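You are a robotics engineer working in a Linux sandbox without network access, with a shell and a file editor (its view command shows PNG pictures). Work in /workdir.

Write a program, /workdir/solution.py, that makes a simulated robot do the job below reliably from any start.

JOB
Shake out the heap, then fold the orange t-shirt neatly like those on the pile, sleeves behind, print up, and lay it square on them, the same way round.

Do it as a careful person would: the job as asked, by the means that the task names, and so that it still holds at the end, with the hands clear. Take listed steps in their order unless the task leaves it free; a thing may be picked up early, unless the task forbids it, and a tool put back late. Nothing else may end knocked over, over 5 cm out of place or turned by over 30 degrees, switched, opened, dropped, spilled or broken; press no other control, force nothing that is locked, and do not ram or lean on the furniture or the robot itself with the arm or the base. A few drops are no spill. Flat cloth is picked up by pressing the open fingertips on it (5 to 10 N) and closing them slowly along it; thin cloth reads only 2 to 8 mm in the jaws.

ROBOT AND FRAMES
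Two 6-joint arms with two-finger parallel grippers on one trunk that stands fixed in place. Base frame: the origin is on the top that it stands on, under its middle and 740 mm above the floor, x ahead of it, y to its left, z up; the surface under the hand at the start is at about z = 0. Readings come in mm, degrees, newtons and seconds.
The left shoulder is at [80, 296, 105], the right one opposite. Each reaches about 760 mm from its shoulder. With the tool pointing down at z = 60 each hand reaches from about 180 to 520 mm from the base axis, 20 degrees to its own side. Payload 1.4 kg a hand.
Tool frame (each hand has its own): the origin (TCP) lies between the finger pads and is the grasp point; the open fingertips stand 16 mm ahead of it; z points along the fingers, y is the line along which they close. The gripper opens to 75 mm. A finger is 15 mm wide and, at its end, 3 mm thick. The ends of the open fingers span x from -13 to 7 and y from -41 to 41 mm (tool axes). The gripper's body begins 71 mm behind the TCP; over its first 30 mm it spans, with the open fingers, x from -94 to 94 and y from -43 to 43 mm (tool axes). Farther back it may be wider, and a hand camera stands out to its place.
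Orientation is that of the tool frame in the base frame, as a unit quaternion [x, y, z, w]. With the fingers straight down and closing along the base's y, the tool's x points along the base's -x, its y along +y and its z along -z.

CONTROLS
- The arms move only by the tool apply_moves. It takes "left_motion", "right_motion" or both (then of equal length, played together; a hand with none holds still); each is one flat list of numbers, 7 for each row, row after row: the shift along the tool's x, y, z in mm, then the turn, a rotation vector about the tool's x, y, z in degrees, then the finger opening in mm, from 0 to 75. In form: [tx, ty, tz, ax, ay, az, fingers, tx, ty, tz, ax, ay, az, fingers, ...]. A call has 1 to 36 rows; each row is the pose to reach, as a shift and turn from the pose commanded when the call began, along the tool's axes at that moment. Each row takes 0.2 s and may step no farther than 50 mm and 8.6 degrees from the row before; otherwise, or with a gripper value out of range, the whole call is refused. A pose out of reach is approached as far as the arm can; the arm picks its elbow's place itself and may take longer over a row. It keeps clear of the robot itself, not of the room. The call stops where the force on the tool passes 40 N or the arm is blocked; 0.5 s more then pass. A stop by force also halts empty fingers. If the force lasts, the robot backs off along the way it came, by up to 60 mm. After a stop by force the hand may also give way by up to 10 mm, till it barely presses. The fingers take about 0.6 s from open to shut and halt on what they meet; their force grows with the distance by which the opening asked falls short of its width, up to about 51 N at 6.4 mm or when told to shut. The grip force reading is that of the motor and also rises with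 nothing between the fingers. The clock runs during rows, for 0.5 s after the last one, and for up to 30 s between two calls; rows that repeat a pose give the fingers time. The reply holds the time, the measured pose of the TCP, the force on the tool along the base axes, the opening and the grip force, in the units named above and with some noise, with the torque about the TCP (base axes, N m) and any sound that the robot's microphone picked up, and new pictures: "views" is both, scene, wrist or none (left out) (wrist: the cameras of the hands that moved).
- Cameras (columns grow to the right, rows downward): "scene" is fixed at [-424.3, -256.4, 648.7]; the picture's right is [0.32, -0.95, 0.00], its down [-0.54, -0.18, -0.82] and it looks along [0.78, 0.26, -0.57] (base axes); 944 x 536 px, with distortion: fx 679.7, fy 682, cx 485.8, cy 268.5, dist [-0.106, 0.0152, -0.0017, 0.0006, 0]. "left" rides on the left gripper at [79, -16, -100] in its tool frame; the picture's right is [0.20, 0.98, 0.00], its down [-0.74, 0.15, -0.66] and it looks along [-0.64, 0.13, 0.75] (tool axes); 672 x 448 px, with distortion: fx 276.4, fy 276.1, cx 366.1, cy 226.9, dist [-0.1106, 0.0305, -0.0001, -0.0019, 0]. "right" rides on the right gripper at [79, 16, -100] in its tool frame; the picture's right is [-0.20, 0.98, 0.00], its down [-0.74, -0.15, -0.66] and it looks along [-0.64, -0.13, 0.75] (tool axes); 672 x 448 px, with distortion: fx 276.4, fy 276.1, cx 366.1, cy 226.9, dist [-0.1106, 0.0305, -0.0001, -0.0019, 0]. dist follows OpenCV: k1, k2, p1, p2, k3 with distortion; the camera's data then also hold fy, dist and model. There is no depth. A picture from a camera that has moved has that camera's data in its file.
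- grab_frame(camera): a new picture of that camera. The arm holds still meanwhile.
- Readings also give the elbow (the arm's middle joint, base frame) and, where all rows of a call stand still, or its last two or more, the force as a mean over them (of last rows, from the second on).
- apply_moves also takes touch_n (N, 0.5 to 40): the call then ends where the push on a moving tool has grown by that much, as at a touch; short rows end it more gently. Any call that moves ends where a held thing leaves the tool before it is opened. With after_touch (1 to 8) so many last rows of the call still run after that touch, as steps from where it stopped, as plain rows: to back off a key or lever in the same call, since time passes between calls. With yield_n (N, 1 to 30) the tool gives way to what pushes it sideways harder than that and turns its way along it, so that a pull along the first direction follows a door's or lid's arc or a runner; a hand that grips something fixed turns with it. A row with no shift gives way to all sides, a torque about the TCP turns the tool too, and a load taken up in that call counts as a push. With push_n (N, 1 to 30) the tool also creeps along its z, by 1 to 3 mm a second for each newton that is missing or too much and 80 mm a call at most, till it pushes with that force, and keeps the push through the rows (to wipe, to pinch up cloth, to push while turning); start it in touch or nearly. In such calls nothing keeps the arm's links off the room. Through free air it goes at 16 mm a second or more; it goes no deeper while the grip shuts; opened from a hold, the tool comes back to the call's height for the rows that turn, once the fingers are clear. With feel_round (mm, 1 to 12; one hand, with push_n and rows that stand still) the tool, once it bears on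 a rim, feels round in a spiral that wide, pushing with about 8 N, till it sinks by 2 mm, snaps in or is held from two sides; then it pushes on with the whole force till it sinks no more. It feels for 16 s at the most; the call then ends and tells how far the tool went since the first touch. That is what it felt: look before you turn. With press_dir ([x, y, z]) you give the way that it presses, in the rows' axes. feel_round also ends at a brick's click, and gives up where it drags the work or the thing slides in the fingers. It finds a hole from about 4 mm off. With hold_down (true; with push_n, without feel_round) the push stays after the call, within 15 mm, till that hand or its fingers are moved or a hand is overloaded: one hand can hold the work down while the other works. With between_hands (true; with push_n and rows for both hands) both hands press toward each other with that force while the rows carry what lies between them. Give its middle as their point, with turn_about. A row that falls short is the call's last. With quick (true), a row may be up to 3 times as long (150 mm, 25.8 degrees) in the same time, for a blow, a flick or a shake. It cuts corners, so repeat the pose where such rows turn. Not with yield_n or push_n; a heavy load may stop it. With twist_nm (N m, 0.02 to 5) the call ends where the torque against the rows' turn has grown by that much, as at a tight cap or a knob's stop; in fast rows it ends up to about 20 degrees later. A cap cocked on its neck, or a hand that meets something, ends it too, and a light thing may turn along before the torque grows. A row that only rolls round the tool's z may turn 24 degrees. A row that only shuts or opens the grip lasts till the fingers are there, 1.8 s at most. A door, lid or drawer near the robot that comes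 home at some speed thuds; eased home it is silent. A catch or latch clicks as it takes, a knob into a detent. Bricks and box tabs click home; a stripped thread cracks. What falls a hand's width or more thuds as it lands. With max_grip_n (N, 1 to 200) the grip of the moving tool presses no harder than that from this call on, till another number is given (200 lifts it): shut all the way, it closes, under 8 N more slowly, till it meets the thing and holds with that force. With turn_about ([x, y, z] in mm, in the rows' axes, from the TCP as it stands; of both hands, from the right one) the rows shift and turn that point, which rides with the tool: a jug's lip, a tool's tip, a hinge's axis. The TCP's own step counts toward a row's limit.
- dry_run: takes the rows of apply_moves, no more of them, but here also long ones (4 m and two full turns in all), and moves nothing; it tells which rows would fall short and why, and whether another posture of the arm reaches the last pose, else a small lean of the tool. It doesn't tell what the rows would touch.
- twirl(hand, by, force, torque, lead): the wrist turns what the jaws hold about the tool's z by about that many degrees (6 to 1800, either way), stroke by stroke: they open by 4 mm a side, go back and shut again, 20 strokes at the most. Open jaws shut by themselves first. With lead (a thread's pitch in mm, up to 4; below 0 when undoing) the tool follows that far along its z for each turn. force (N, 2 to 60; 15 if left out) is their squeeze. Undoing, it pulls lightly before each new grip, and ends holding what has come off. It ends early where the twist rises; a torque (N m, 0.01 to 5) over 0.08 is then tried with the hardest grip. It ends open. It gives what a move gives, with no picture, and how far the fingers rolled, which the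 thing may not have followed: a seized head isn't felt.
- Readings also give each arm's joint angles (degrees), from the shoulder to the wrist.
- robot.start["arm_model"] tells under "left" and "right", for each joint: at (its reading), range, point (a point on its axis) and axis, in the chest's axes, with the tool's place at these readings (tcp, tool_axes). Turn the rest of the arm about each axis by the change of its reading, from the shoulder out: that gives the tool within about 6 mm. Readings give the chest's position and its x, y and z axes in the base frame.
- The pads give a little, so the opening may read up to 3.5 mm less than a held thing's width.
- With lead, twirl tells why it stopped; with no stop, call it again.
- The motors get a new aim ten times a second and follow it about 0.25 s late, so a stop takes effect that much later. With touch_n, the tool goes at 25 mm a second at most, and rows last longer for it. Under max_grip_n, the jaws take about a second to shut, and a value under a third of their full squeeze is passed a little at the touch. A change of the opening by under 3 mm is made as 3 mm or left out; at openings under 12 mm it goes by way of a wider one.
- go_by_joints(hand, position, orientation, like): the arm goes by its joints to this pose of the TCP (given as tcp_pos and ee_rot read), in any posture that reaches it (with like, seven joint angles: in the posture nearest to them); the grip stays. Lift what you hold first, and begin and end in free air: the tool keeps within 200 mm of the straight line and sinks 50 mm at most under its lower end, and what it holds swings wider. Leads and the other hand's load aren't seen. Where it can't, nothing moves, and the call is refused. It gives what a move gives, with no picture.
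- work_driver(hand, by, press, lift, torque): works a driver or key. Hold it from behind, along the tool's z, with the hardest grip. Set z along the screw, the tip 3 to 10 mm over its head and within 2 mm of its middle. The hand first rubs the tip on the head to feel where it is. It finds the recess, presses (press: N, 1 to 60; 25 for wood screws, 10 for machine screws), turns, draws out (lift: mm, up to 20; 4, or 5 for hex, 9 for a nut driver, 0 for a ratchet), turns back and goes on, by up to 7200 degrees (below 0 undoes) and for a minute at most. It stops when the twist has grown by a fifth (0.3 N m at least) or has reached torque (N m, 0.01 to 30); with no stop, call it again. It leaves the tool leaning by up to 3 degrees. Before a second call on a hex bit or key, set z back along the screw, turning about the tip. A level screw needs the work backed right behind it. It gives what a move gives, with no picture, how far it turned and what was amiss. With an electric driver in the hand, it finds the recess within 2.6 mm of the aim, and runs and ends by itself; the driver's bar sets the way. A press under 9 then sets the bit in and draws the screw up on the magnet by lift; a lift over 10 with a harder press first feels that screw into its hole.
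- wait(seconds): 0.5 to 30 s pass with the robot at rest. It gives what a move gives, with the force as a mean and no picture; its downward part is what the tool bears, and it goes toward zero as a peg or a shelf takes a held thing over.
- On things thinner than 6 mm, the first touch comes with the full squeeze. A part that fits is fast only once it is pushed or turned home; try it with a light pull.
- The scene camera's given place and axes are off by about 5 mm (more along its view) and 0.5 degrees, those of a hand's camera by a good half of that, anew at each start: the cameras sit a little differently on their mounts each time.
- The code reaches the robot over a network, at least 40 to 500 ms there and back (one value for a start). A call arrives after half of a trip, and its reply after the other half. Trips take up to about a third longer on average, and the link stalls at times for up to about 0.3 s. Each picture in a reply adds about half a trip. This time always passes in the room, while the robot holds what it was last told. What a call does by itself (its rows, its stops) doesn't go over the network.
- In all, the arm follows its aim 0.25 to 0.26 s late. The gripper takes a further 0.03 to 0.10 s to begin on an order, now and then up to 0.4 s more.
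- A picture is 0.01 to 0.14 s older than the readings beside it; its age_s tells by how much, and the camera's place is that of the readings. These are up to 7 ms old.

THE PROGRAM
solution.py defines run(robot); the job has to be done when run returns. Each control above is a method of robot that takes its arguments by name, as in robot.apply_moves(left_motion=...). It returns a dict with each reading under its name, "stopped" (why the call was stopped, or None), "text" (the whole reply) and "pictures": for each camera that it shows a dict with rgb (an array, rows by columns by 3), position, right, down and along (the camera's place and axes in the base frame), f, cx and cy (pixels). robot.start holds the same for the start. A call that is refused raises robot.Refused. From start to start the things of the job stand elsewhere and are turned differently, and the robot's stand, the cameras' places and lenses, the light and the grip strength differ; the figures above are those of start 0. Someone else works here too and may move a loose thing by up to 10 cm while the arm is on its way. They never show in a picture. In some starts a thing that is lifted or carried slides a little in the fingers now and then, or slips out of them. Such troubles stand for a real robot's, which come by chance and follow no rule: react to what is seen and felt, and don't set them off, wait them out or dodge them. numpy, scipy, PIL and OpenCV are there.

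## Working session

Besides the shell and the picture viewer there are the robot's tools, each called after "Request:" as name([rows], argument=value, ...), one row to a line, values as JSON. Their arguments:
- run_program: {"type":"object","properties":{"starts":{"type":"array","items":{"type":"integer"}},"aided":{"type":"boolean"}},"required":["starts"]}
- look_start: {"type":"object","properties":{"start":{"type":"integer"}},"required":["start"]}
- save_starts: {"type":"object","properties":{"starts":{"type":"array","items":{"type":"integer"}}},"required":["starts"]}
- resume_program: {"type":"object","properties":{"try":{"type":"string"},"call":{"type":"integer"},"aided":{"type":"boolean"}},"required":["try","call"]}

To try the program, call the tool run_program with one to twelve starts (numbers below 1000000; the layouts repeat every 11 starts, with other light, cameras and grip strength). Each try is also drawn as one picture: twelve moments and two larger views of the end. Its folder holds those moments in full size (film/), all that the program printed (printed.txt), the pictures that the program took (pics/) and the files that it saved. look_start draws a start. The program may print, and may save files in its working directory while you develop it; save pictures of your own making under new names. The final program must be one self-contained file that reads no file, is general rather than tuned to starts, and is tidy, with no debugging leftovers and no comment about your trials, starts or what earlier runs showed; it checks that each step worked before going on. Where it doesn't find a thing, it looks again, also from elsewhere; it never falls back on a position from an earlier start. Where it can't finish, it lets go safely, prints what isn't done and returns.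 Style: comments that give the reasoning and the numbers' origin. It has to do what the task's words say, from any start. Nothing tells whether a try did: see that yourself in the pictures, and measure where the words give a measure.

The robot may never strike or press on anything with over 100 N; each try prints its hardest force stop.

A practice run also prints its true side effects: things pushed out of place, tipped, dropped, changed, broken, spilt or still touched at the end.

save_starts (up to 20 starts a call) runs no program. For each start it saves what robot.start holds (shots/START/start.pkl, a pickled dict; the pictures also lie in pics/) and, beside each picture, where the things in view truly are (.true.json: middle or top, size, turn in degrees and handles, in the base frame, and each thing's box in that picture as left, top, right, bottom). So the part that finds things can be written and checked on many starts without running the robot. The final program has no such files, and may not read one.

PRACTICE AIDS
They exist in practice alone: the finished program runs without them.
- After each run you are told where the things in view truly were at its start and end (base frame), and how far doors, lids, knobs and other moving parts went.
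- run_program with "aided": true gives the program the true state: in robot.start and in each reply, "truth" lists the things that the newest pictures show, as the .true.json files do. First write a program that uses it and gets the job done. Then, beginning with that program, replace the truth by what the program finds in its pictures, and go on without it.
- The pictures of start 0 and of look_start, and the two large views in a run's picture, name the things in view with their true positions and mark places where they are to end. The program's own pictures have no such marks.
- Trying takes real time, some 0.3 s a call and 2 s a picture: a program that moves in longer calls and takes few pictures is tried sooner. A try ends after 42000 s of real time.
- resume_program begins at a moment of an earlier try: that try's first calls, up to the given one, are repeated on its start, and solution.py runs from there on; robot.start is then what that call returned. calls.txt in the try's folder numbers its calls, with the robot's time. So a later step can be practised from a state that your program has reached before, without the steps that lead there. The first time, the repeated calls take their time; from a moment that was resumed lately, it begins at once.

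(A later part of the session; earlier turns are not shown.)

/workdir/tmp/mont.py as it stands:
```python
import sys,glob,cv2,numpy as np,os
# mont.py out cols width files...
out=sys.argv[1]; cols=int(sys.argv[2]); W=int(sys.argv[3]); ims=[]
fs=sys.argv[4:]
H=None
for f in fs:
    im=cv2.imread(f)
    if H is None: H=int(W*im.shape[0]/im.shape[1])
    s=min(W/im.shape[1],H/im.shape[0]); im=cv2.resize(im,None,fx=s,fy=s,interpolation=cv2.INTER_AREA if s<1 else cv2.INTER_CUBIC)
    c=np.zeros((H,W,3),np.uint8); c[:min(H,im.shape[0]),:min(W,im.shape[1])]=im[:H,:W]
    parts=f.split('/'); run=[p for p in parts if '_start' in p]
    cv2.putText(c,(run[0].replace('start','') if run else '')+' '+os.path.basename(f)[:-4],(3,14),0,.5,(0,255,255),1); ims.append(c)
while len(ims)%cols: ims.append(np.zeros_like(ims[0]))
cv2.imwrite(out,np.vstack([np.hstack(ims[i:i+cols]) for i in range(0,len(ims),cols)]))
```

```bash
cd /workdir; cat src/c_look.py; cat dev/harness.py; cat dev/e20.py
```

```text
# ---------------------------------------------------------------- the shirt from above

TABLE = Grid((-40, 470), (-480, 480), 2.0)

# The shirt's top edge from shoulder to shoulder, measured on it lying flat: mm along and across.
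YOKE = np.array([[np.interp(abs(b), [0, 30, 50, 58, 115], [-15, -11, 0, -8, -38]), b] for b in range(-105, 106, 7)])


def biggest(mask):
    labels, count = ndimage.label(mask)
    return labels == 1 + np.bincount(labels.ravel())[1:].argmax() if count else mask


def left_of(u):
    """The direction a quarter turn to the left."""
    return np.asarray(u)[..., ::-1] * [-1.0, 1.0]


def redness(picture, points):
    """About 0 on wood and 1 on the orange cloth; NaN where the picture can't tell."""
    logs = picture.sample(picture.logs(), points)
    tint = blur(chroma(logs), 0.7) - picture.wood
    # The cloth exceeds the wood by 0.35 in log(R/G) and 0.22 in log(G/B); clipped red leaves the second.
    score = np.where(logs[..., 0] < np.log(246), tint[..., 0] / 0.35, np.maximum(tint[..., 0] / 0.35, tint[..., 1] / 0.22))
    grey = (tint.sum(-1) < -0.22) & ~morph(tint.sum(-1) < -0.6, cv2.MORPH_DILATE, 3)        # the robot, or a wall
    grey = morph(morph(grey, cv2.MORPH_OPEN, 2), cv2.MORPH_DILATE, 1)
    return np.where((picture.sample(picture.free, points) > 0) & ~grey, score, np.nan)


def blueness(picture, points):
    """Over 0.5 on the pile's top, which exceeds the wood by 0.75 in log(B/R); the robot and the walls reach 0.5."""
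    logs = picture.sample(picture.logs(), points)
    excess = (picture.wood - blur(chroma(logs), 0.7)).sum(-1) + 0.15 * (logs[..., 2] > np.log(250))
    return np.where(picture.sample(picture.free, points) > 0, excess - 0.08, np.nan)


class Sight:
    """A shirt's outline, put together from several pictures, as if it all lay at the height z."""

    def __init__(self, pictures, room, z=3.0, grid=TABLE, colour=redness):
        self.grid, self.pictures, self.z = grid, pictures, z
        x, y = grid.xy[..., 0], grid.xy[..., 1]
        # Raised cloth hides table behind it, so a spot is cloth only if no camera sees wood there.
        scores = np.array([colour(p, grid.at(z)) for p in pictures])
        score = np.fmin.reduce(scores)
        nearest = ndimage.distance_transform_edt(np.isnan(score), return_distances=False, return_indices=True)
        on_table = (x < room.far + 5) & (y < room.left + 15) & (y > room.right - 15)
        cloth = morph((score[tuple(nearest)] > 0.5) & on_table, cv2.MORPH_OPEN, 1)
        self.mask = ndimage.binary_fill_holes(biggest(morph(cloth, cv2.MORPH_CLOSE, 2)))
        self.area = self.mask.sum() * grid.cell ** 2
        if self.area < 4000:
            raise Trouble("the %s is not to be seen on the table" % ("orange shirt" if colour is redness else "pile"))
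        self.centre = grid.xy[self.mask].mean(0)
        contour = max(cv2.findContours(self.mask.astype(np.uint8), cv2.RETR_EXTERNAL, cv2.CHAIN_APPROX_NONE)[0], key=len)
        self.outline = grid.to_xy(contour[:, 0, ::-1])
        # Seen only from more than 45 degrees aside, a raised edge seems as far out of its place as it is high.
        steep = [np.linalg.norm(self.outline - p.place[:2], axis=1) < p.place[2] - z for p in pictures]
        self.unseen = self.outline[~(np.isfinite(scores[:, contour[:, 0, 1], contour[:, 0, 0]]) & steep).any(0)]
        self.depth = grid.cell * (ndimage.distance_transform_edt(self.mask) - ndimage.distance_transform_edt(~self.mask))

    def inward(self, point, radius=35.0):
        """The way into the cloth from a point on its outline."""
        near = self.mask & (np.linalg.norm(self.grid.xy - point, axis=-1) < radius)
        return unit(self.grid.xy[near].mean(0) - point) if near.any() else unit(self.centre - point)

    def farthest(self, way):
        return self.outline[(self.outline @ way).argmax()]

    def fill(self, points):
        """The share of cloth within 30 mm: a half on a straight edge, a quarter at a square corner."""
        patch = disc(30 / self.grid.cell).astype(np.float32)
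        return self.grid.read(cv2.filter2D(self.mask.astype(np.float32), -1, patch / patch.sum()), np.asarray(points))

    def corner(self, merit):
        """The point of the outline with the best merit (mm); a square corner gets 25 mm more than an edge."""
        return self.outline[(merit - 100 * self.fill(self.outline)).argmax()]

    def ends(self):
        """The two points of the outline that lie farthest apart, the one to the left first."""
        some = self.outline[::2]
        i, j = np.unravel_index(np.linalg.norm(some[:, None] - some, axis=-1).argmax(), (len(some),) * 2)
        return (some[i], some[j]) if some[i][1] > some[j][1] else (some[j], some[i])

    def border(self, start, way):
        """Where the cloth ends for good, going from this point in this direction."""
        ray = start + np.arange(0, 400.0)[:, None] * way
        on = np.flatnonzero(self.grid.read(self.depth, ray) > 0)
        if not len(on):
            raise Trouble("the cloth is not where it should be")
        return ray[on[-1]]

    def misfit(self, points):
        """The mean distance of rows of points from the outline; no point counts for more than 12 mm."""
        return np.minimum(np.abs(self.grid.read(self.depth, points)), 12).mean(-1)

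    def yoke(self, toward, shape=YOKE):
        """The middle between the collar's tips, the way that the collar points, and the misfit."""
        best = np.array([*self.farthest(toward), heading(toward)])
        for reach_mm, reach_deg in ((84, 20), (8, 4)):
            poses = best + np.array(list(itertools.product(*[np.linspace(-r, r, n) for r, n in (
                (reach_mm, 29), (reach_mm, 29), (reach_deg, 9))])))
            along = direction(poses[:, 2]).T[:, None]
            misfit = self.misfit(poses[:, None, :2] + shape[:, :1] * along + shape[:, 1:] * left_of(along))
            best = poses[misfit.argmin()]
        return best[:2], direction(best[2]), misfit.min()

    def hem(self, headings=range(0, 360, 2), widths=(235, 305)):
        """The best straight end with two square corners: its middle, outward way, width and misfit."""
        best = (None, None, 0.0, 12.0)
        for u in direction(np.array(headings)).T:
            a, b = self.outline @ u, self.outline @ left_of(u)
            edge = np.median(a[a > a.max() - 16])
            flanks = b[(a < edge - 25) & (a > edge - 70)]
            if len(flanks) and widths[0] < np.ptp(flanks) < widths[1]:
                low, high = np.median(flanks[flanks < flanks.min() + 16]), np.median(flanks[flanks > flanks.max() - 16])
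                shape = [(edge, t) for t in np.linspace(low + 20, high - 20, 14)]
                shape += [(edge - t, side) for t in (22, 36, 50, 64) for side in (low, high)]
                misfit = self.misfit(np.array(shape) @ [u, left_of(u)])
                if misfit < best[3]:
                    best = (edge * u + (low + high) / 2 * left_of(u), u, high - low, misfit)
        return best

    def emblem(self):
        """The middle and the area of the print, which is about three times as bright in blue as the cloth."""
        points, pale = self.grid.at(self.z), []
        for p in self.pictures:
            blue, seen = p.sample(p.logs()[..., 2], points), self.mask & (p.sample(p.free, points) > 0)
            if seen.sum() > 500:
                pale.append(np.where(seen, blue - np.median(blue[seen]) > 0.62, np.nan))
        seen = np.isfinite(pale)
        share = np.nansum(pale, 0) / np.maximum(seen.sum(0), 1)
        blob = ndimage.binary_fill_holes(biggest(morph((share > 0.4) & (self.depth > 6), cv2.MORPH_OPEN, 2)))
        return (self.grid.xy[blob].mean(0) if blob.any() else None), blob.sum() * self.grid.cell ** 2


class Box:
    """The smallest rectangle round a folded shirt; `up` is that side's way which is nearest to the given one."""

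    def __init__(self, sight, up=None):
        xy = sight.grid.xy[sight.mask]

        def bounds(u):
            return np.percentile(xy @ np.array([u, left_of(u)]).T, [1, 99], axis=0)

        ways = direction((0 if up is None else heading(up)) + np.arange(-45, 45, 1.0)).T
        self.up = min(ways, key=lambda u: np.prod(np.ptp(bounds(u), axis=0)))
        if up is None:
            # The shoulders slope, so the outline stays farthest from the corners at the collar's end.
            ways = direction(heading(self.up) + np.arange(0, 360, 90)).T
            self.up = min(ways, key=lambda u: sum(sight.grid.read(sight.depth, np.array(
                [[bounds(u)[1, 0], b] for b in bounds(u)[:, 1]]) @ [u, left_of(u)])))
        low, high = bounds(self.up)
        self.centre, self.size = (low + high) / 2 @ [self.up, left_of(self.up)], (high - low) / 0.98 + 3
        self.fill = sight.area / np.prod(self.size)

    def corners(self):
        return self.centre + np.array([[-1, -1], [-1, 1], [1, 1], [1, -1]]) * self.size / 2 @ [self.up, left_of(self.up)]


def table_ends(pictures, grid, axis):
    """The coordinates along this axis at which most pictures show a straight edge, or none shows wood.

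    Colour alone won't do, since wooden furniture may stand next to the table."""
    points, steps, foreign, seen = grid.at(0), 0, 0, 10
    for p in pictures:
        logs = p.sample(p.logs(), points)
        pile = morph(morph(blueness(p, points) > 0.6, cv2.MORPH_OPEN, 5), cv2.MORPH_DILATE, 8)
        clear = (p.sample(p.free, points) > 0) & ~pile
        clear = np.roll(clear, 2, axis) & np.roll(clear, -2, axis)
        step = np.abs(np.roll(logs, 2, axis) - np.roll(logs, -2, axis)).max(-1) > 0.12
        steps, seen = steps + (clear & step).sum(1 - axis), seen + clear.sum(1 - axis)
        foreign = foreign + (clear & ~bare_wood(p, grid)[1] & (logs[..., 0] < np.log(250))).sum(1 - axis)
    return grid.xy[..., axis].mean(1 - axis)[(steps > 0.66 * seen) | (foreign > 0.85 * seen) | (seen < 25)]


def measure_room(pictures, room):
    """Sets the room's bounds at the table's first edges beyond the arms; an edge is felt 4 mm before its middle."""
    x = table_ends(pictures, Grid((300, 600), (-400, 400), 3.0), 0)
    room.far = x[x > 340].min(initial=600) + 4
    y = table_ends(pictures, Grid((130, room.far - 12), (-900, 900), 3.0), 1)
    room.left, room.right = y[y > 380].min(initial=900) + 4, y[y < -380].max(initial=-900) - 4


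# ================================================================ development harness
import os, pickle, time, traceback, re
START = int(re.search(r'start(\d+)', os.getcwd()).group(1)) if re.search(r'start(\d+)', os.getcwd()) else -1
T0 = time.time()
np.set_printoptions(suppress=True, linewidth=170, precision=1)
def log(*a):
    with open('log.txt', 'a') as f: print(*a, file=f)
class Spy:
    def __init__(s, robot): s.r, s.start, s.Refused, s.n, s.truth = robot, robot.start, robot.Refused, 0, None; s.things = ''
    def __getattr__(s, name):
        def call(**kw):
            if time.time() - T0 > HARD: raise SystemError('hard limit')
            r = getattr(s.r, name)(**kw); s.n += 1
            if name != 'grab_frame':
                rows = max([len(kw.get(h + '_motion', ())) // 7 for h in HANDS])
                log('#%d %s %d rows t=%.1f wall=%.0f %s' % (s.n, name[:5], rows, r.get('time', -1), time.time() - T0, r.get('stopped') or ''),
                    *['| %s %s F%s o%.1f g%.0f' % (h[0], np.round(r[h + '_tcp_pos']), np.round(r[h + '_ft_force']), r[h + '_opening'], r[h + '_grip_force']) for h in HANDS if h + '_motion' in kw],
                    *[k for k in r if ' hand ' in k or 'sound' in k or 'heard' in k])
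            if r.get('truth') and name == 'grab_frame': s.things = [(t['name'].split()[1], t['centre'][:2], t.get('yaw', -90) + 90) for t in r['truth'] if 'shirt' in t['name']]
            for t in (r.get("truth") or [] if name == "grab_frame" else []):
                if 'orange' in t['name']:
                    s.truth = t
                    log('#%d   truth' % s.n, {k: t[k] for k in t if k in ('own_corners', 'neck', 'lies_open', 'top_z', 'size', 'yaw')})
            return r
        return call
def mosaic(sight, z=3):
    pts = sight.grid.at(z); acc = 0; ws = 1e-6
    for p in sight.pictures:
        w = (p.sample(p.free, pts) > 0) * (p.place[2] / np.linalg.norm(pts - p.place, axis=-1)) ** 12
        acc = acc + w[..., None] * p.sample(p.rgb, pts); ws = ws + w
    return np.ascontiguousarray((acc / ws[..., None]).astype(np.uint8)[..., ::-1])
COUNT = [0]
def show(sight, tag, marks=(), lines=(), spy=None, grid=None, z=3):
    COUNT[0] += 1; spy = spy or SPY
    big = Sight.__new__(Sight); big.grid = grid or Grid((0, 470), (-330, 330), 1.0); big.pictures = sight.pictures
    im = mosaic(big, z); px = lambda p: tuple(int(round(v)) for v in big.grid.to_cell(np.asarray(p)[:2])[::-1])
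    for p in sight.outline[::4]: cv2.circle(im, px(p), 0, (0, 255, 0))
    for m in marks: cv2.circle(im, px(m), 5, (255, 0, 0), 2)
    for l in lines: cv2.polylines(im, [np.array([px(p) for p in l])], True, (255, 255, 0), 1)
    if spy and spy.truth and 'own_corners' in spy.truth:
        for n, c in zip(('h', 'h', 's', 's', 'n'), spy.truth['own_corners'] + [spy.truth['neck']]):
            cv2.putText(im, n, np.add(px(c), (-4, 4)), 0, .5, (255, 255, 255), 1)
    cv2.imwrite('v%02d_%s.jpg' % (COUNT[0], tag), im)
    with open('v%02d.pkl' % COUNT[0], 'wb') as f:
        pickle.dump([dict(p.__dict__, rgb=cv2.imencode('.png', p.rgb)[1], free=cv2.imencode('.png', p.free)[1]) for p in sight.pictures], f)
    log('  view', COUNT[0], tag, 'call', spy.n if spy else '', 'area %.0f unseen %d' % (sight.area, len(sight.unseen)))
def save_state(w, pics):
    with open('state.pkl', 'wb') as f:
        pickle.dump((w.room.__dict__, {h: {k: v for k, v in w.arms[h].__dict__.items() if k != 'room'} for h in HANDS}, w.wood, w.eyes, w.lead), f)
    with open('calib.pkl', 'wb') as f: pickle.dump([dict(p.__dict__, rgb=cv2.imencode('.png', p.rgb)[1], free=cv2.imencode('.png', p.free)[1]) for p in pics], f)
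def resume(spy, path):
    w = Worker.__new__(Worker); w.robot, w.reply, w.room = spy, spy.start, Room()
    room, arms, *more = pickle.load(open(path, 'rb')); w.room.__dict__.update(room); w.arms = {}
    w.wood = more[0] if more else {(p['hand'] or 'scene'): p['wood'] for p in pickle.load(open('/workdir/runs/017_start%d/calib.pkl' % START, 'rb'))}
    w.eyes, w.lead = more[1:] if len(more) > 1 else (HANDS, 'right')
    for h in HANDS:
        a = w.arms[h] = Arm.__new__(Arm); a.__dict__.update(arms[h]); a.room = w.room
    w.adrift = set(HANDS); w.room.caution = 0.0; w.anchor()
    for h in HANDS:
        w.arms[h].grip = OPEN if w.reply[h + '_opening'] > 15 else 0.0
    return w
real_run = run
def run(robot):
    global SPY
    SPY = Spy(robot)
    try: experiment(SPY); log('FINISHED')
    except Exception:
        log(traceback.format_exc()); print(traceback.format_exc().splitlines()[-1][-120:])
LIMIT = HARD = 1e9
SPY = None
def shots(w, tag, cams=('scene',)):
    for c in cams: cv2.imwrite('h%02d_%s_%s.jpg' % (COUNT[0], tag, c[0]), w.grab(c)['rgb'][..., ::-1])
def show_box(w, s, box, tag, z):
    x, y = box.centre
    log(tag, box.centre, '%.0f' % heading(box.up), box.size, '%.2f' % box.fill, SPY.things if SPY else '')
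    show(s, tag, [box.centre + 80 * box.up], [box.corners()], spy=SPY, grid=Grid((x - 200, x + 200), (y - 280, y + 280), 1.0), z=z)
LIMIT, HARD = 6000, 11000
def experiment(spy): real_run(spy)
```

```bash
cd /workdir; for s in 35 37 38 39 40 41 42 44; do echo "== $s"; grep -E "^(strip|cost|travel|span|  print|packet|REDO)|view.*(side9|strip|fold1|half|packet)" runs/031_start$s/log.txt | cut -c1-200 | grep -v "^span" ; done
```

```text
== 35
  view 11 side97 call 145 area 81364 unseen 0
cost 41.28968488280437
strip half 106 length 368 misfit 1.4 head -89 out 3 print 0 [235. 261. 261. 232. 218. 195.] [ 397.9 -178.1]
  view 12 strip call 160 area 82540 unseen 0
REDO <run_path>.Trouble: the shirt does not lie smooth on its front
== 37
  view 7 side95 call 88 area 88824 unseen 0
cost 37.77597644789488
strip half 87 length 388 misfit 2.2 head -91 out 2 print 0 [216. 258. 279. 228. 225. 226.] [ 398.  -208.9]
  view 8 strip call 104 area 87824 unseen 0
cost 1.2002374970381073 sleeve tip 280.3362076979216 width 165.8454471443898
  view 9 fold1 call 104 area 87824 unseen 0
travel {'left': np.float64(83.99914886252333), 'right': np.float64(175.00589064790364)}
strip half 90 length 388 misfit 2.0 head -91 out 2 print 0 [173. 173. 168. 170. 169. 164.] [ 397.8 -205.7]
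  view 10 strip call 113 area 63976 unseen 0
  view 11 half call 113 area 63976 unseen 0
packet [310.1 141.6] 75 [193.2 182.8] 0.93 [('orange', [306.0, 135.0], 0)]
  view 12 packet call 124 area 32908 unseen 0
  print 3648.0 [-12.6  -4.4] extent [-96.  -93.8] [106.  92.] like [194.3 177.8]
REDO <run_path>.Trouble: a move was cut short: stopped in row 4 (right hand): the force on the tool passed its limit at 40 N (the readings are from after the stop); the commanded pose is now the measu
cost 48.52578607790501
== 38
  view 15 side95 call 179 area 88880 unseen 0
cost 484.91359063447555
strip half 197 length 338 misfit 2.2 head -93 out 2 print 0 [264. 256. 258. 249. 265. 277.] [ 388.3 -192.8]
  view 16 strip call 197 area 87376 unseen 0
REDO <run_path>.Trouble: the shirt does not lie smooth on its front
REDO <run_path>.Trouble: the cloth is not where it should be
== 39
cost 115.72291706039411
cost 139.08224269372147
  view 8 side96 call 97 area 92608 unseen 0
cost 1.746396420062336
strip half 95 length 374 misfit 2.2 head -89 out 6 print 0 [229. 243. 241. 225. 219. 211.] [ 404.6 -177. ]
  view 9 strip call 110 area 82096 unseen 0
REDO <run_path>.Trouble: the near sleeve is tucked under
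cost 57.804570302923366
  view 17 side96 call 208 area 91340 unseen 0
cost 39.139930213939316
strip half 104 length 385 misfit 2.7 head -89 out 12 print 0 [215. 252. 252. 219. 242. 264.] [ 393.5 -204.8]
  view 18 strip call 221 area 88344 unseen 0
REDO <run_path>.Trouble: the shirt does not lie smooth on its front
== 40
cost 43.051114866999875
  view 7 side95 call 84 area 98884 unseen 0
cost 4.240344684686509e-08
strip half 85 length 386 misfit 1.8 head -90 out 1 print 0 [232. 254. 258. 222. 224. 224.] [ 397.1 -193.2]
  view 8 strip call 97 area 86156 unseen 0
cost 11.382005979637917 sleeve tip 259.1252020309501 width 165.79242050108206
  view 9 fold1 call 97 area 86156 unseen 0
travel {'left': np.float64(77.99082574752134), 'right': np.float64(139.8589619467641)}
strip half 86 length 381 misfit 1.8 head -89 out 2 print 0 [177. 184. 180. 161. 158. 155.] [ 393.  -183.7]
  view 10 strip call 106 area 61724 unseen 0
  view 11 half call 106 area 61724 unseen 0
packet [299. 138.] 90 [174.4 213.2] 0.91 [('orange', [310.0, 135.0], 0)]
  view 12 packet call 117 area 33808 unseen 0
  print 2920.0 [-16.2 -35.8] extent [ -88. -107.] [ 92. 111.] like [194.2 177.8]
REDO <run_path>.Trouble: the folded shirt is not square, or not as large as those on the pile
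== 41
cost 87.42778865528446
  view 10 side97 call 120 area 98604 unseen 0
cost 0.31960913703415755
strip half 85 length 377 misfit 2.3 head -91 out 4 print 0 [222. 232. 241. 226. 226. 225.] [ 401.  -190.9]
  view 11 strip call 135 area 82456 unseen 0
cost 15.621947284899385 sleeve tip 242.74872931181602 width 168.30612244897966
  view 12 fold1 call 135 area 82456 unseen 0
travel {'left': np.float64(75.97775122747277), 'right': np.float64(96.59250763291067)}
strip half 82 length 373 misfit 2.2 head -90 out 4 print 0 [181. 189. 190. 166. 167. 165.] [ 396.2 -190.9]
  view 13 strip call 144 area 63380 unseen 0
  view 14 half call 144 area 63380 unseen 0
packet [300. 128.] 90 [174.4 231.6] 0.87 [('orange', [313.0, 122.0], 0)]
  view 15 packet call 155 area 34940 unseen 0
  print 3712.0 [-11.4 -53.9] extent [ -94. -116.] [ 94. 122.] like [194.6 180.3]
REDO <run_path>.Trouble: the folded shirt is not square, or not as large as those on the pile
== 42
  view 14 side95 call 164 area 79344 unseen 0
cost 77.37904744266734
strip half 91 length 374 misfit 2.0 head -90 out 2 print 0 [238. 266. 264. 217. 208. 200.] [ 395.3 -173.5]
  view 15 strip call 180 area 81804 unseen 0
cost 8.293195635956462e-08 sleeve tip 267.3989255930573 width 164.36223370352982
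  view 16 fold1 call 180 area 81804 unseen 0
travel {'left': np.float64(37.999933862457), 'right': np.float64(152.10075034371573)}
strip half 86 length 379 misfit 2.6 head -90 out 2 print 0 [158. 160. 163. 167. 170. 168.] [ 391.1 -173. ]
  view 17 strip call 189 area 60700 unseen 0
  view 18 half call 189 area 60700 unseen 0
packet [303.8 152.4] 87 [177.5 179.6] 0.94 [('orange', [303.0, 146.0], 0), ('blue', [219.0, -471.0], -5.0)]
  view 19 packet call 200 area 30008 unseen 0
  print 3408.0 [ -9.9 -14. ] extent [-89.3 -91.9] [96.8 91.6] like [193.5 176.4]
packet [222.6 104.3] 39 [179.4 173.1] 0.95 [('orange', [217.0, 101.0], 0), ('blue', [219.0, -471.0], -5.0)]
  view 20 packet call 211 area 29540 unseen 0
  print 3472.0 [-14.   -9.4] extent [-90.1 -86.8] [95.1 88.9] like [193.5 176.4]
packet [221.6 104.5] 38 [180.6 172.8] 0.95 [('orange', [217.0, 101.0], 0), ('blue', [265.0, -197.0], 0.0), ('grey', [271.0, -201.0], -3.0)]
  view 24 packet call 243 area 29600 unseen 0
  print 3524.0 [-13.9  -9.6] extent [-91.3 -87. ] [94.1 89.2] like [192.4 176.4]
packet [ 269.9 -193.2] 10 [175.5 170.8] 0.91 [('orange', [265.0, -196.0], 0), ('blue', [265.0, -197.0], 0.0), ('grey', [271.0, -201.0], -3.0)]
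  view 25 packet call 259 area 27244 unseen 0
  print 3256.0 [-8.9 -5.7] extent [-88.1 -89.1] [95.4 86.8] like [192.4 176.4]
packet [ 267.4 -193.1] 9 [177.3 173.5] 0.92 [('orange', [260.0, -196.0], 0), ('blue', [262.0, -205.0], 2.0), ('grey', [268.0, -203.0], -4.0)]
  view 26 packet call 280 area 28180 unseen 0
  print 3228.0 [-7.4  1.6] extent [-90.  -88.2] [96.  87.1] like [192.4 176.4]
packet [ 218.7 -445.4] 4 [171.3 171. ] 0.91 [('orange', [213.0, -455.0], 0), ('blue', [214.0, -464.0], -1.0), ('grey', [219.0, -463.0], -7.0)]
  view 29 packet call 314 area 26692 unseen 28
  print 3120.0 [-8. -2.] extent [-85.2 -91.8] [ 90.2 100.4] like [192.4 176.4]
REDO <run_path>.Trouble: the folded shirt does not show its collar and print in the middle
== 44
cost 64.81211363129377
  view 9 side95 call 109 area 97924 unseen 0
cost 4.168374271581778e-08
strip half 88 length 388 misfit 2.0 head -89 out 2 print 0 [233. 237. 237. 222. 221. 221.] [ 403.4 -194.9]
  view 10 strip call 124 area 83924 unseen 0
REDO <run_path>.Trouble: the near sleeve is tucked under
  view 16 side95 call 194 area 76700 unseen 0
cost 67.75294518898664
strip half 105 length 348 misfit 2.3 head -93 out 3 print 0 [242. 253. 259. 226. 217. 205.] [ 386.2 -203.4]
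  view 17 strip call 207 area 79036 unseen 0
REDO <run_path>.Trouble: the shirt does not lie smooth on its front
```

```bash
cd /workdir; r=runs/031_start; python tmp/mont.py tmp/m1.jpg 4 480 ${r}40/v07*.jpg ${r}40/v09*.jpg ${r}40/v11*.jpg ${r}40/v12*.jpg ${r}41/v10*.jpg ${r}41/v12*.jpg ${r}41/v14*.jpg ${r}41/v15*.jpg ${r}37/v07*.jpg ${r}37/v09*.jpg ${r}37/v11*.jpg ${r}37/v12*.jpg ${r}42/v14*.jpg ${r}42/v16*.jpg ${r}42/v18*.jpg ${r}42/v19*.jpg;  python tmp/mont.py tmp/m2.jpg 4 480 ${r}35/v11*.jpg ${r}35/v12*.jpg ${r}38/v15*.jpg ${r}38/v16*.jpg ${r}39/v08*.jpg ${r}39/v09*.jpg ${r}39/v17*.jpg ${r}39/v18*.jpg ${r}44/v09*.jpg ${r}44/v10*.jpg ${r}44/v16*.jpg ${r}44/v17*.jpg
```

```text
(no output)
```

View /workdir/tmp/m1.jpg

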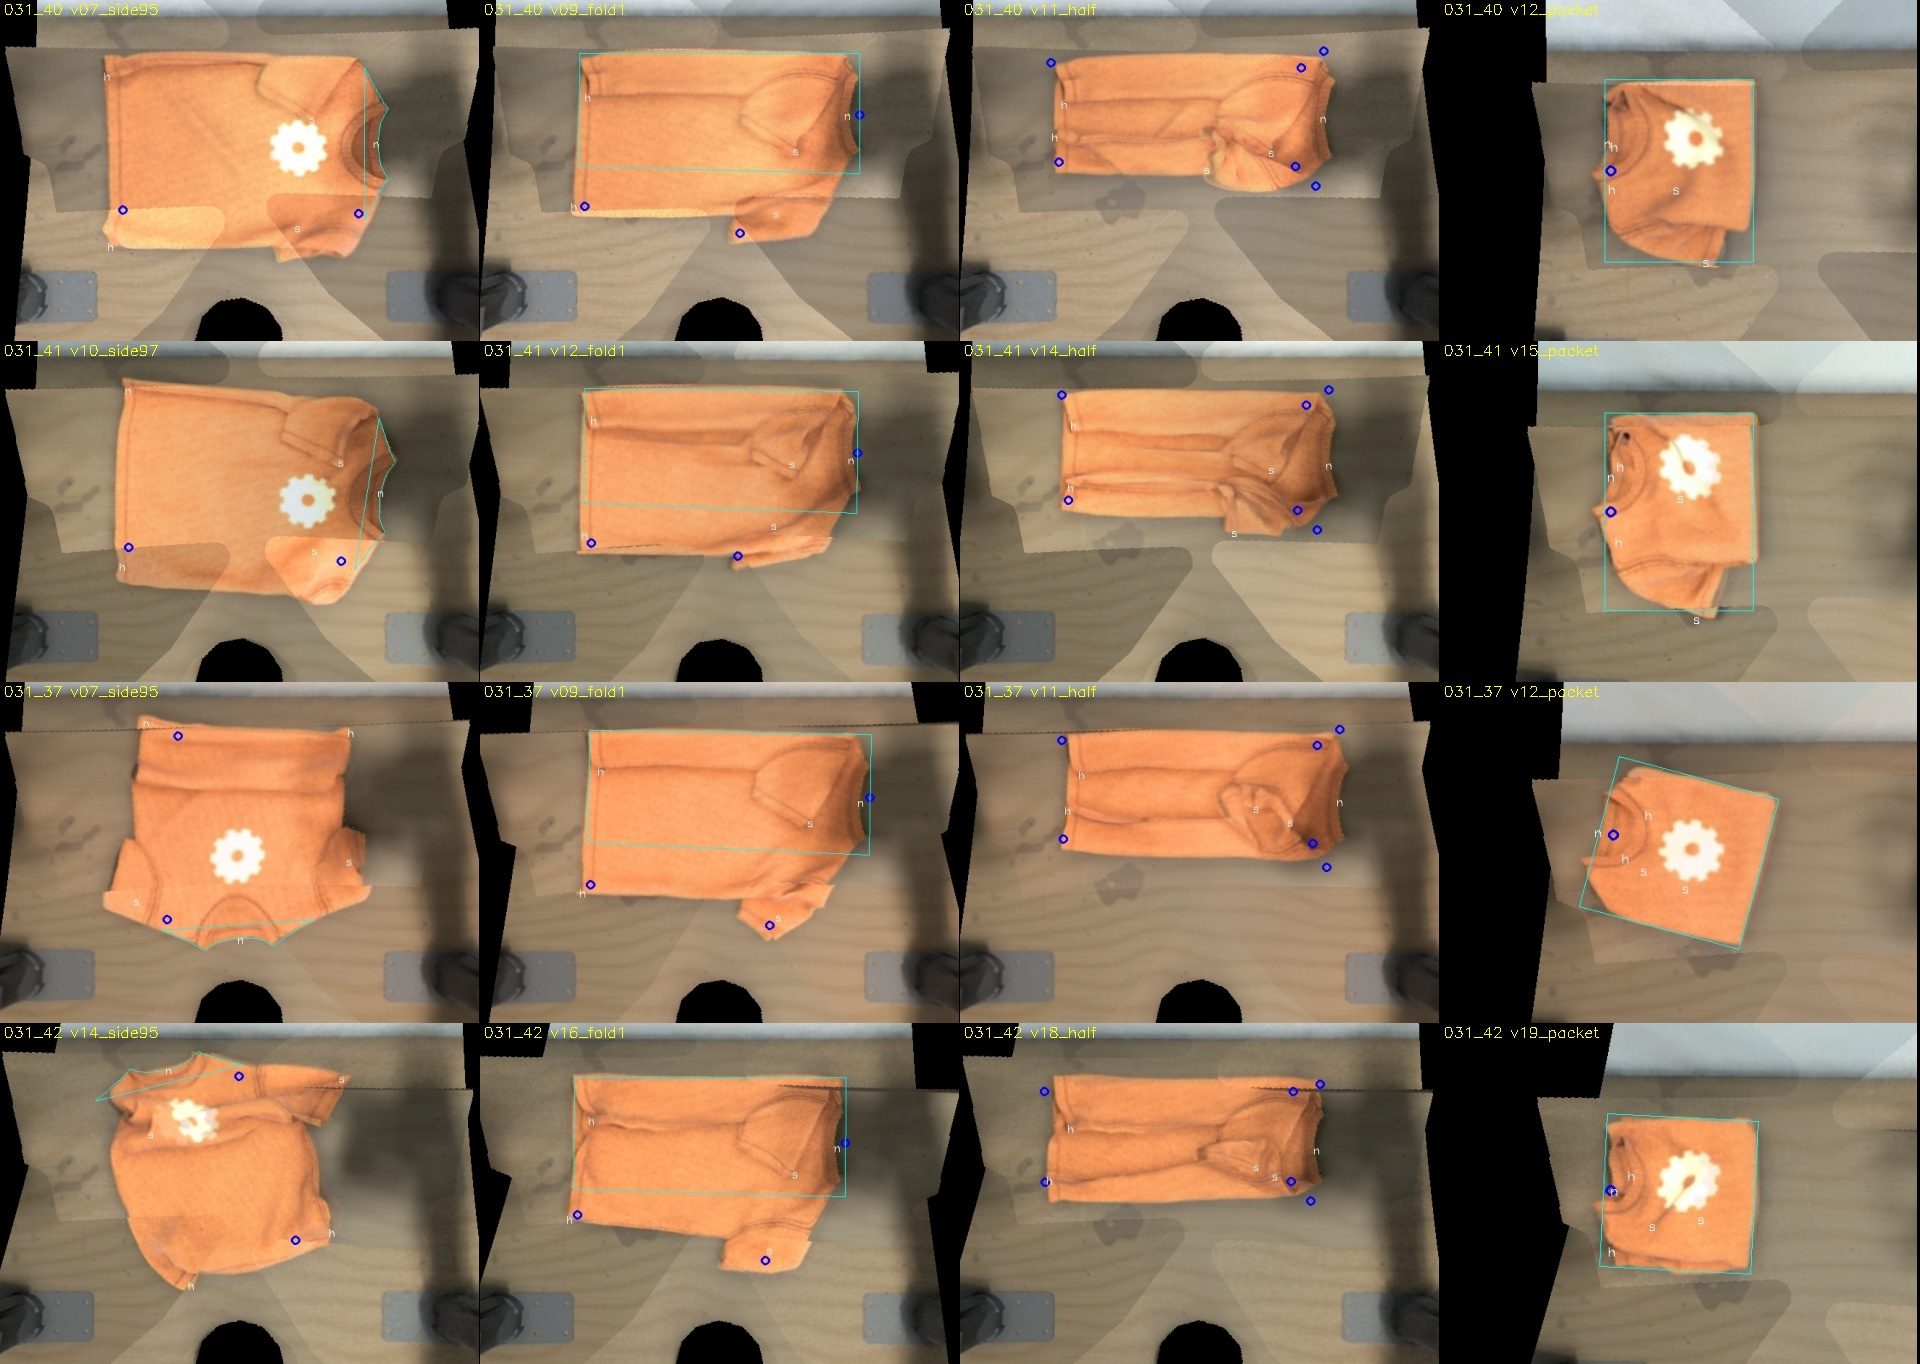

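View /workdir/tmp/m2.jpg

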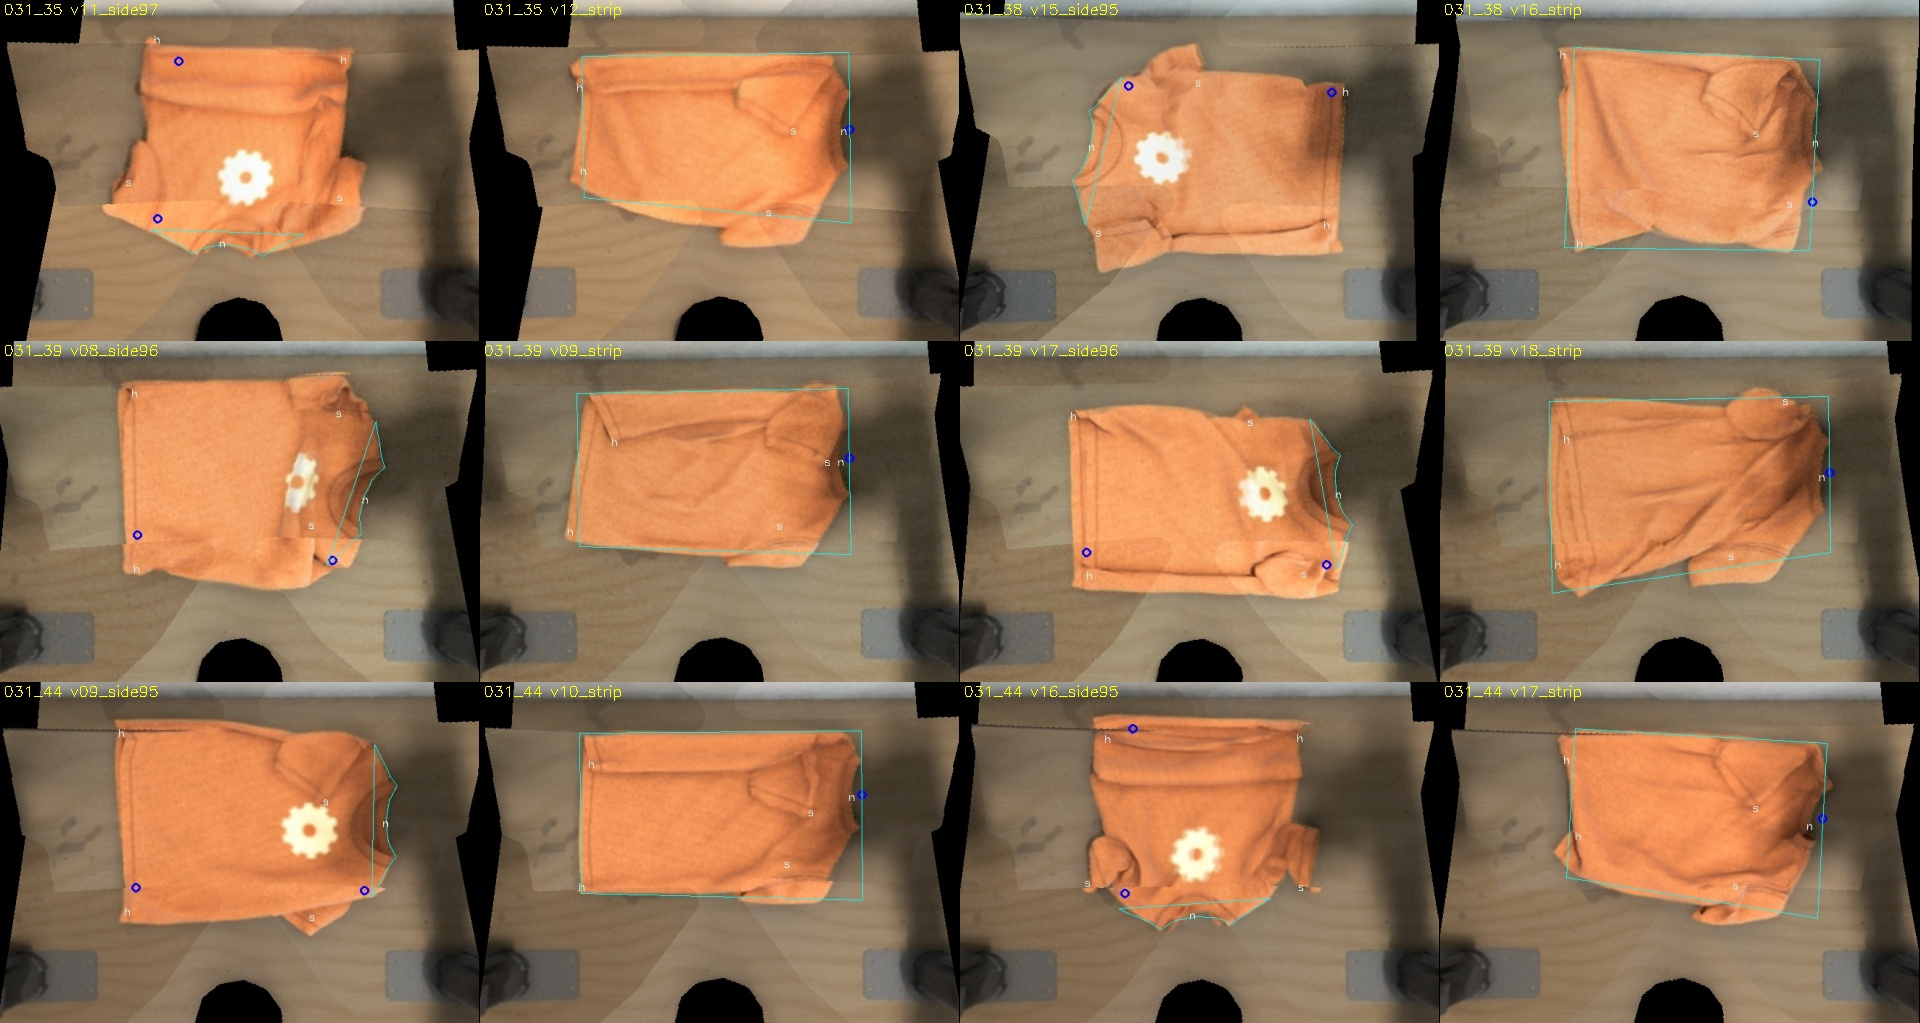

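```bash
cd /workdir; sed -n 78,100p runs/031_start40/calls.txt | cut -c1-150; echo; sed -n '/view 7 side95/,/view 8 strip/p' runs/031_start40/log.txt | cut -c1-220; echo ==== 37; sed -n '/view 12 packet/,/REDO/p' runs/031_start37/log.txt | cut -c1-260; echo === 38; grep -B8 "^TROUBLE" runs/031_start38/log.txt | cut -c1-260
```

```text
78 190.9 s apply_moves
79 196.7 s apply_moves
80 197.8 s wait
81 197.9 s grab_frame
82 198.0 s grab_frame
83 199.0 s go_by_joints
84 199.8 s go_by_joints
85 206.3 s apply_moves
86 208.2 s apply_moves
87 210.5 s apply_moves
88 213.4 s apply_moves
89 215.2 s apply_moves
90 216.2 s apply_moves
91 217.6 s apply_moves
92 224.1 s apply_moves
93 225.8 s apply_moves
94 231.5 s apply_moves
95 232.6 s wait
96 232.7 s grab_frame
97 232.9 s grab_frame
98 240.1 s apply_moves
99 242.0 s apply_moves
100 244.8 s apply_moves

  view 7 side95 call 84 area 98884 unseen 0
cost 4.240344684686509e-08
#85 apply 23 rows t=206.3 wall=2754  | l [179. 159.  77.] F[ 2. -1.  1.] o34.0 g0 | r [ 176. -170.   78.] F[ 0. -1. -0.] o35.5 g0
#86 apply 4 rows t=208.2 wall=2776  | l [179. 158.  18.] F[-0. -1. 11.] o34.2 g0 | r [ 177. -170.   19.] F[-1.  0.  6.] o32.6 g1
level {'right': np.float64(2.149408971163181), 'left': np.float64(3.0744896551436227)}
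#87 apply 8 rows t=210.5 wall=2821  | l [180. 158.  19.] F[-1.  0.  7.] o4.2 g18 | r [ 178. -169.   19.] F[ 0. -1.  8.] o2.9 g57
#88 apply 11 rows t=213.4 wall=2884  | l [250. 162. 346.] F[ 1.  0. -3.] o4.1 g17 | r [ 250. -161.  341.] F[ 0.  0. -3.] o2.7 g57
#89 apply 1 rows t=215.2 wall=2913  | l [251. 184. 350.] F[-1. -2. -2.] o3.9 g16 | r [ 252. -183.  343.] F[1. 3. 1.] o2.7 g57
#90 apply 1 rows t=216.2 wall=2929  | l [250. 179. 349.] F[-0. -1.  0.] o3.9 g17 | r [ 252. -178.  342.] F[-1.  0. -3.] o2.7 g57
span 343.4665097641729
#91 apply 4 rows t=217.6 wall=2950  | l [251. 180. 348.] F[ 0. -1. -1.] o3.9 g17 | r [ 250. -179.  344.] F[ 0.  1. -1.] o2.7 g57
#92 apply 27 rows t=224.1 wall=3050  | l [374. 188.  25.] F[-2. -1.  1.] o3.9 g16 | r [ 377. -164.   26.] F[-3. -1. -1.] o2.7 g57
#93 apply 5 rows t=225.8 wall=3081  | l [374. 191.  87.] F[ 0.  1. -1.] o30.1 g0 | r [ 376. -167.   92.] F[ 0. -0. -1.] o29.9 g0
#94 apply 25 rows t=231.5 wall=3090  | l [261. 129. 315.] F[0. 1. 0.] o74.8 g0 | r [ 261. -127.  314.] F[0. 1. 0.] o72.9 g0
#95 wait 0 rows t=232.6 wall=3092 
#96   truth {'top_z': 26.0, 'own_corners': [[184.0, 202.0, 2.0], [335.0, 183.0, 10.0], [261.0, -104.0, 13.0], [175.0, -77.0, 1.0]], 'lies_open': 0.71, 'neck': [310.0, -175.0, 2.0]}
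#97   truth {'top_z': 26.0, 'own_corners': [[184.0, 202.0, 2.0], [335.0, 183.0, 10.0], [261.0, -104.0, 13.0], [175.0, -77.0, 1.0]], 'lies_open': 0.71, 'neck': [310.0, -175.0, 2.0]}
strip half 85 length 386 misfit 1.8 head -90 out 1 print 0 [232. 254. 258. 222. 224. 224.] [ 397.1 -193.2]
  view 8 strip call 97 area 86156 unseen 0
==== 37
  view 12 packet call 124 area 32908 unseen 0
  print 3648.0 [-12.6  -4.4] extent [-96.  -93.8] [106.  92.] like [194.3 177.8]
course 36.34990336963406
  plan [0, 0, 0, 0, 0, 0, 0, 0]
  plan [0, 0, 0, 0, 0, 0, 1, 25]
#125 apply 32 rows t=294.9 wall=3521  | l [232. 305. 242.] F[-0. -1.  0.] o57.0 g0 | r [286.  48. 126.] F[ 1. -0.  0.] o57.0 g0
#126 apply 1 rows t=295.7 wall=3523  | r [286.  49. 101.] F[1. 0. 2.] o57.0 g0
#127 apply 4 rows t=297.0 wall=3525  | r [286.  50.  38.] F[-4. -4.  8.] o57.0 g0
level {'right': np.float64(3.9205146114780653)}
#128 apply 4 rows t=298.5 wall=3533 stopped in row 4 (right hand): the force on the tool passed its limit at 40 N (the readings are from after the stop); the commanded pose is now the measured one | r [289.  60.  39.] F[2. 2. 0.] o57.0 g0
REDO <run_path>.Trouble: a move was cut short: stopped in row 4 (right hand): the force on the tool passed its limit at 40 N (the readings are from after the stop); the commanded pose is now the measured one
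=== 38
#77 apply 20 rows t=175.2 wall=2660  | l [261. 129. 315.] F[-1.  1. -0.] o74.7 g0 | r [ 260. -128.  314.] F[1. 0. 2.] o74.8 g0
#78 wait 0 rows t=176.2 wall=2662 
#79   truth {'top_z': 39.0, 'own_corners': [[221.0, -36.0, 2.0], [216.0, -191.0, 2.0], [256.0, -223.0, 5.0], [302.0, 183.0, 1.0]], 'lies_open': 0.4, 'neck': [253.0, -19.0, 12.0]}
#80   truth {'top_z': 39.0, 'own_corners': [[221.0, -36.0, 2.0], [216.0, -191.0, 2.0], [256.0, -223.0, 5.0], [302.0, 183.0, 1.0]], 'lies_open': 0.4, 'neck': [253.0, -19.0, 12.0]}
  after trail hem 6.2 W 276 area 48012 ends 427 False
  view 7 spread call 80 area 48012 unseen 0
#81 apply 24 rows t=183.4 wall=2679  | l [307. 182.  78.] F[0. 0. 1.] o40.0 g0 | r [ 258. -220.   77.] F[-0. -1.  0.] o39.8 g0
#82 apply 4 rows t=185.0 wall=2700 stopped in row 4 (right hand): the force on the tool passed its limit at 40 N (the readings are from after the stop); the commanded pose is now the measured one | l [308. 182.  18.] F[ 0. -0.  0.] o40.0 g0 | r [ 258. -220.   
TROUBLE <run_path>.Trouble: a move was cut short: stopped in row 4 (right hand): the force on the tool passed its limit at 40 N (the readings are from after the stop); the commanded pose is now the measured one
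```

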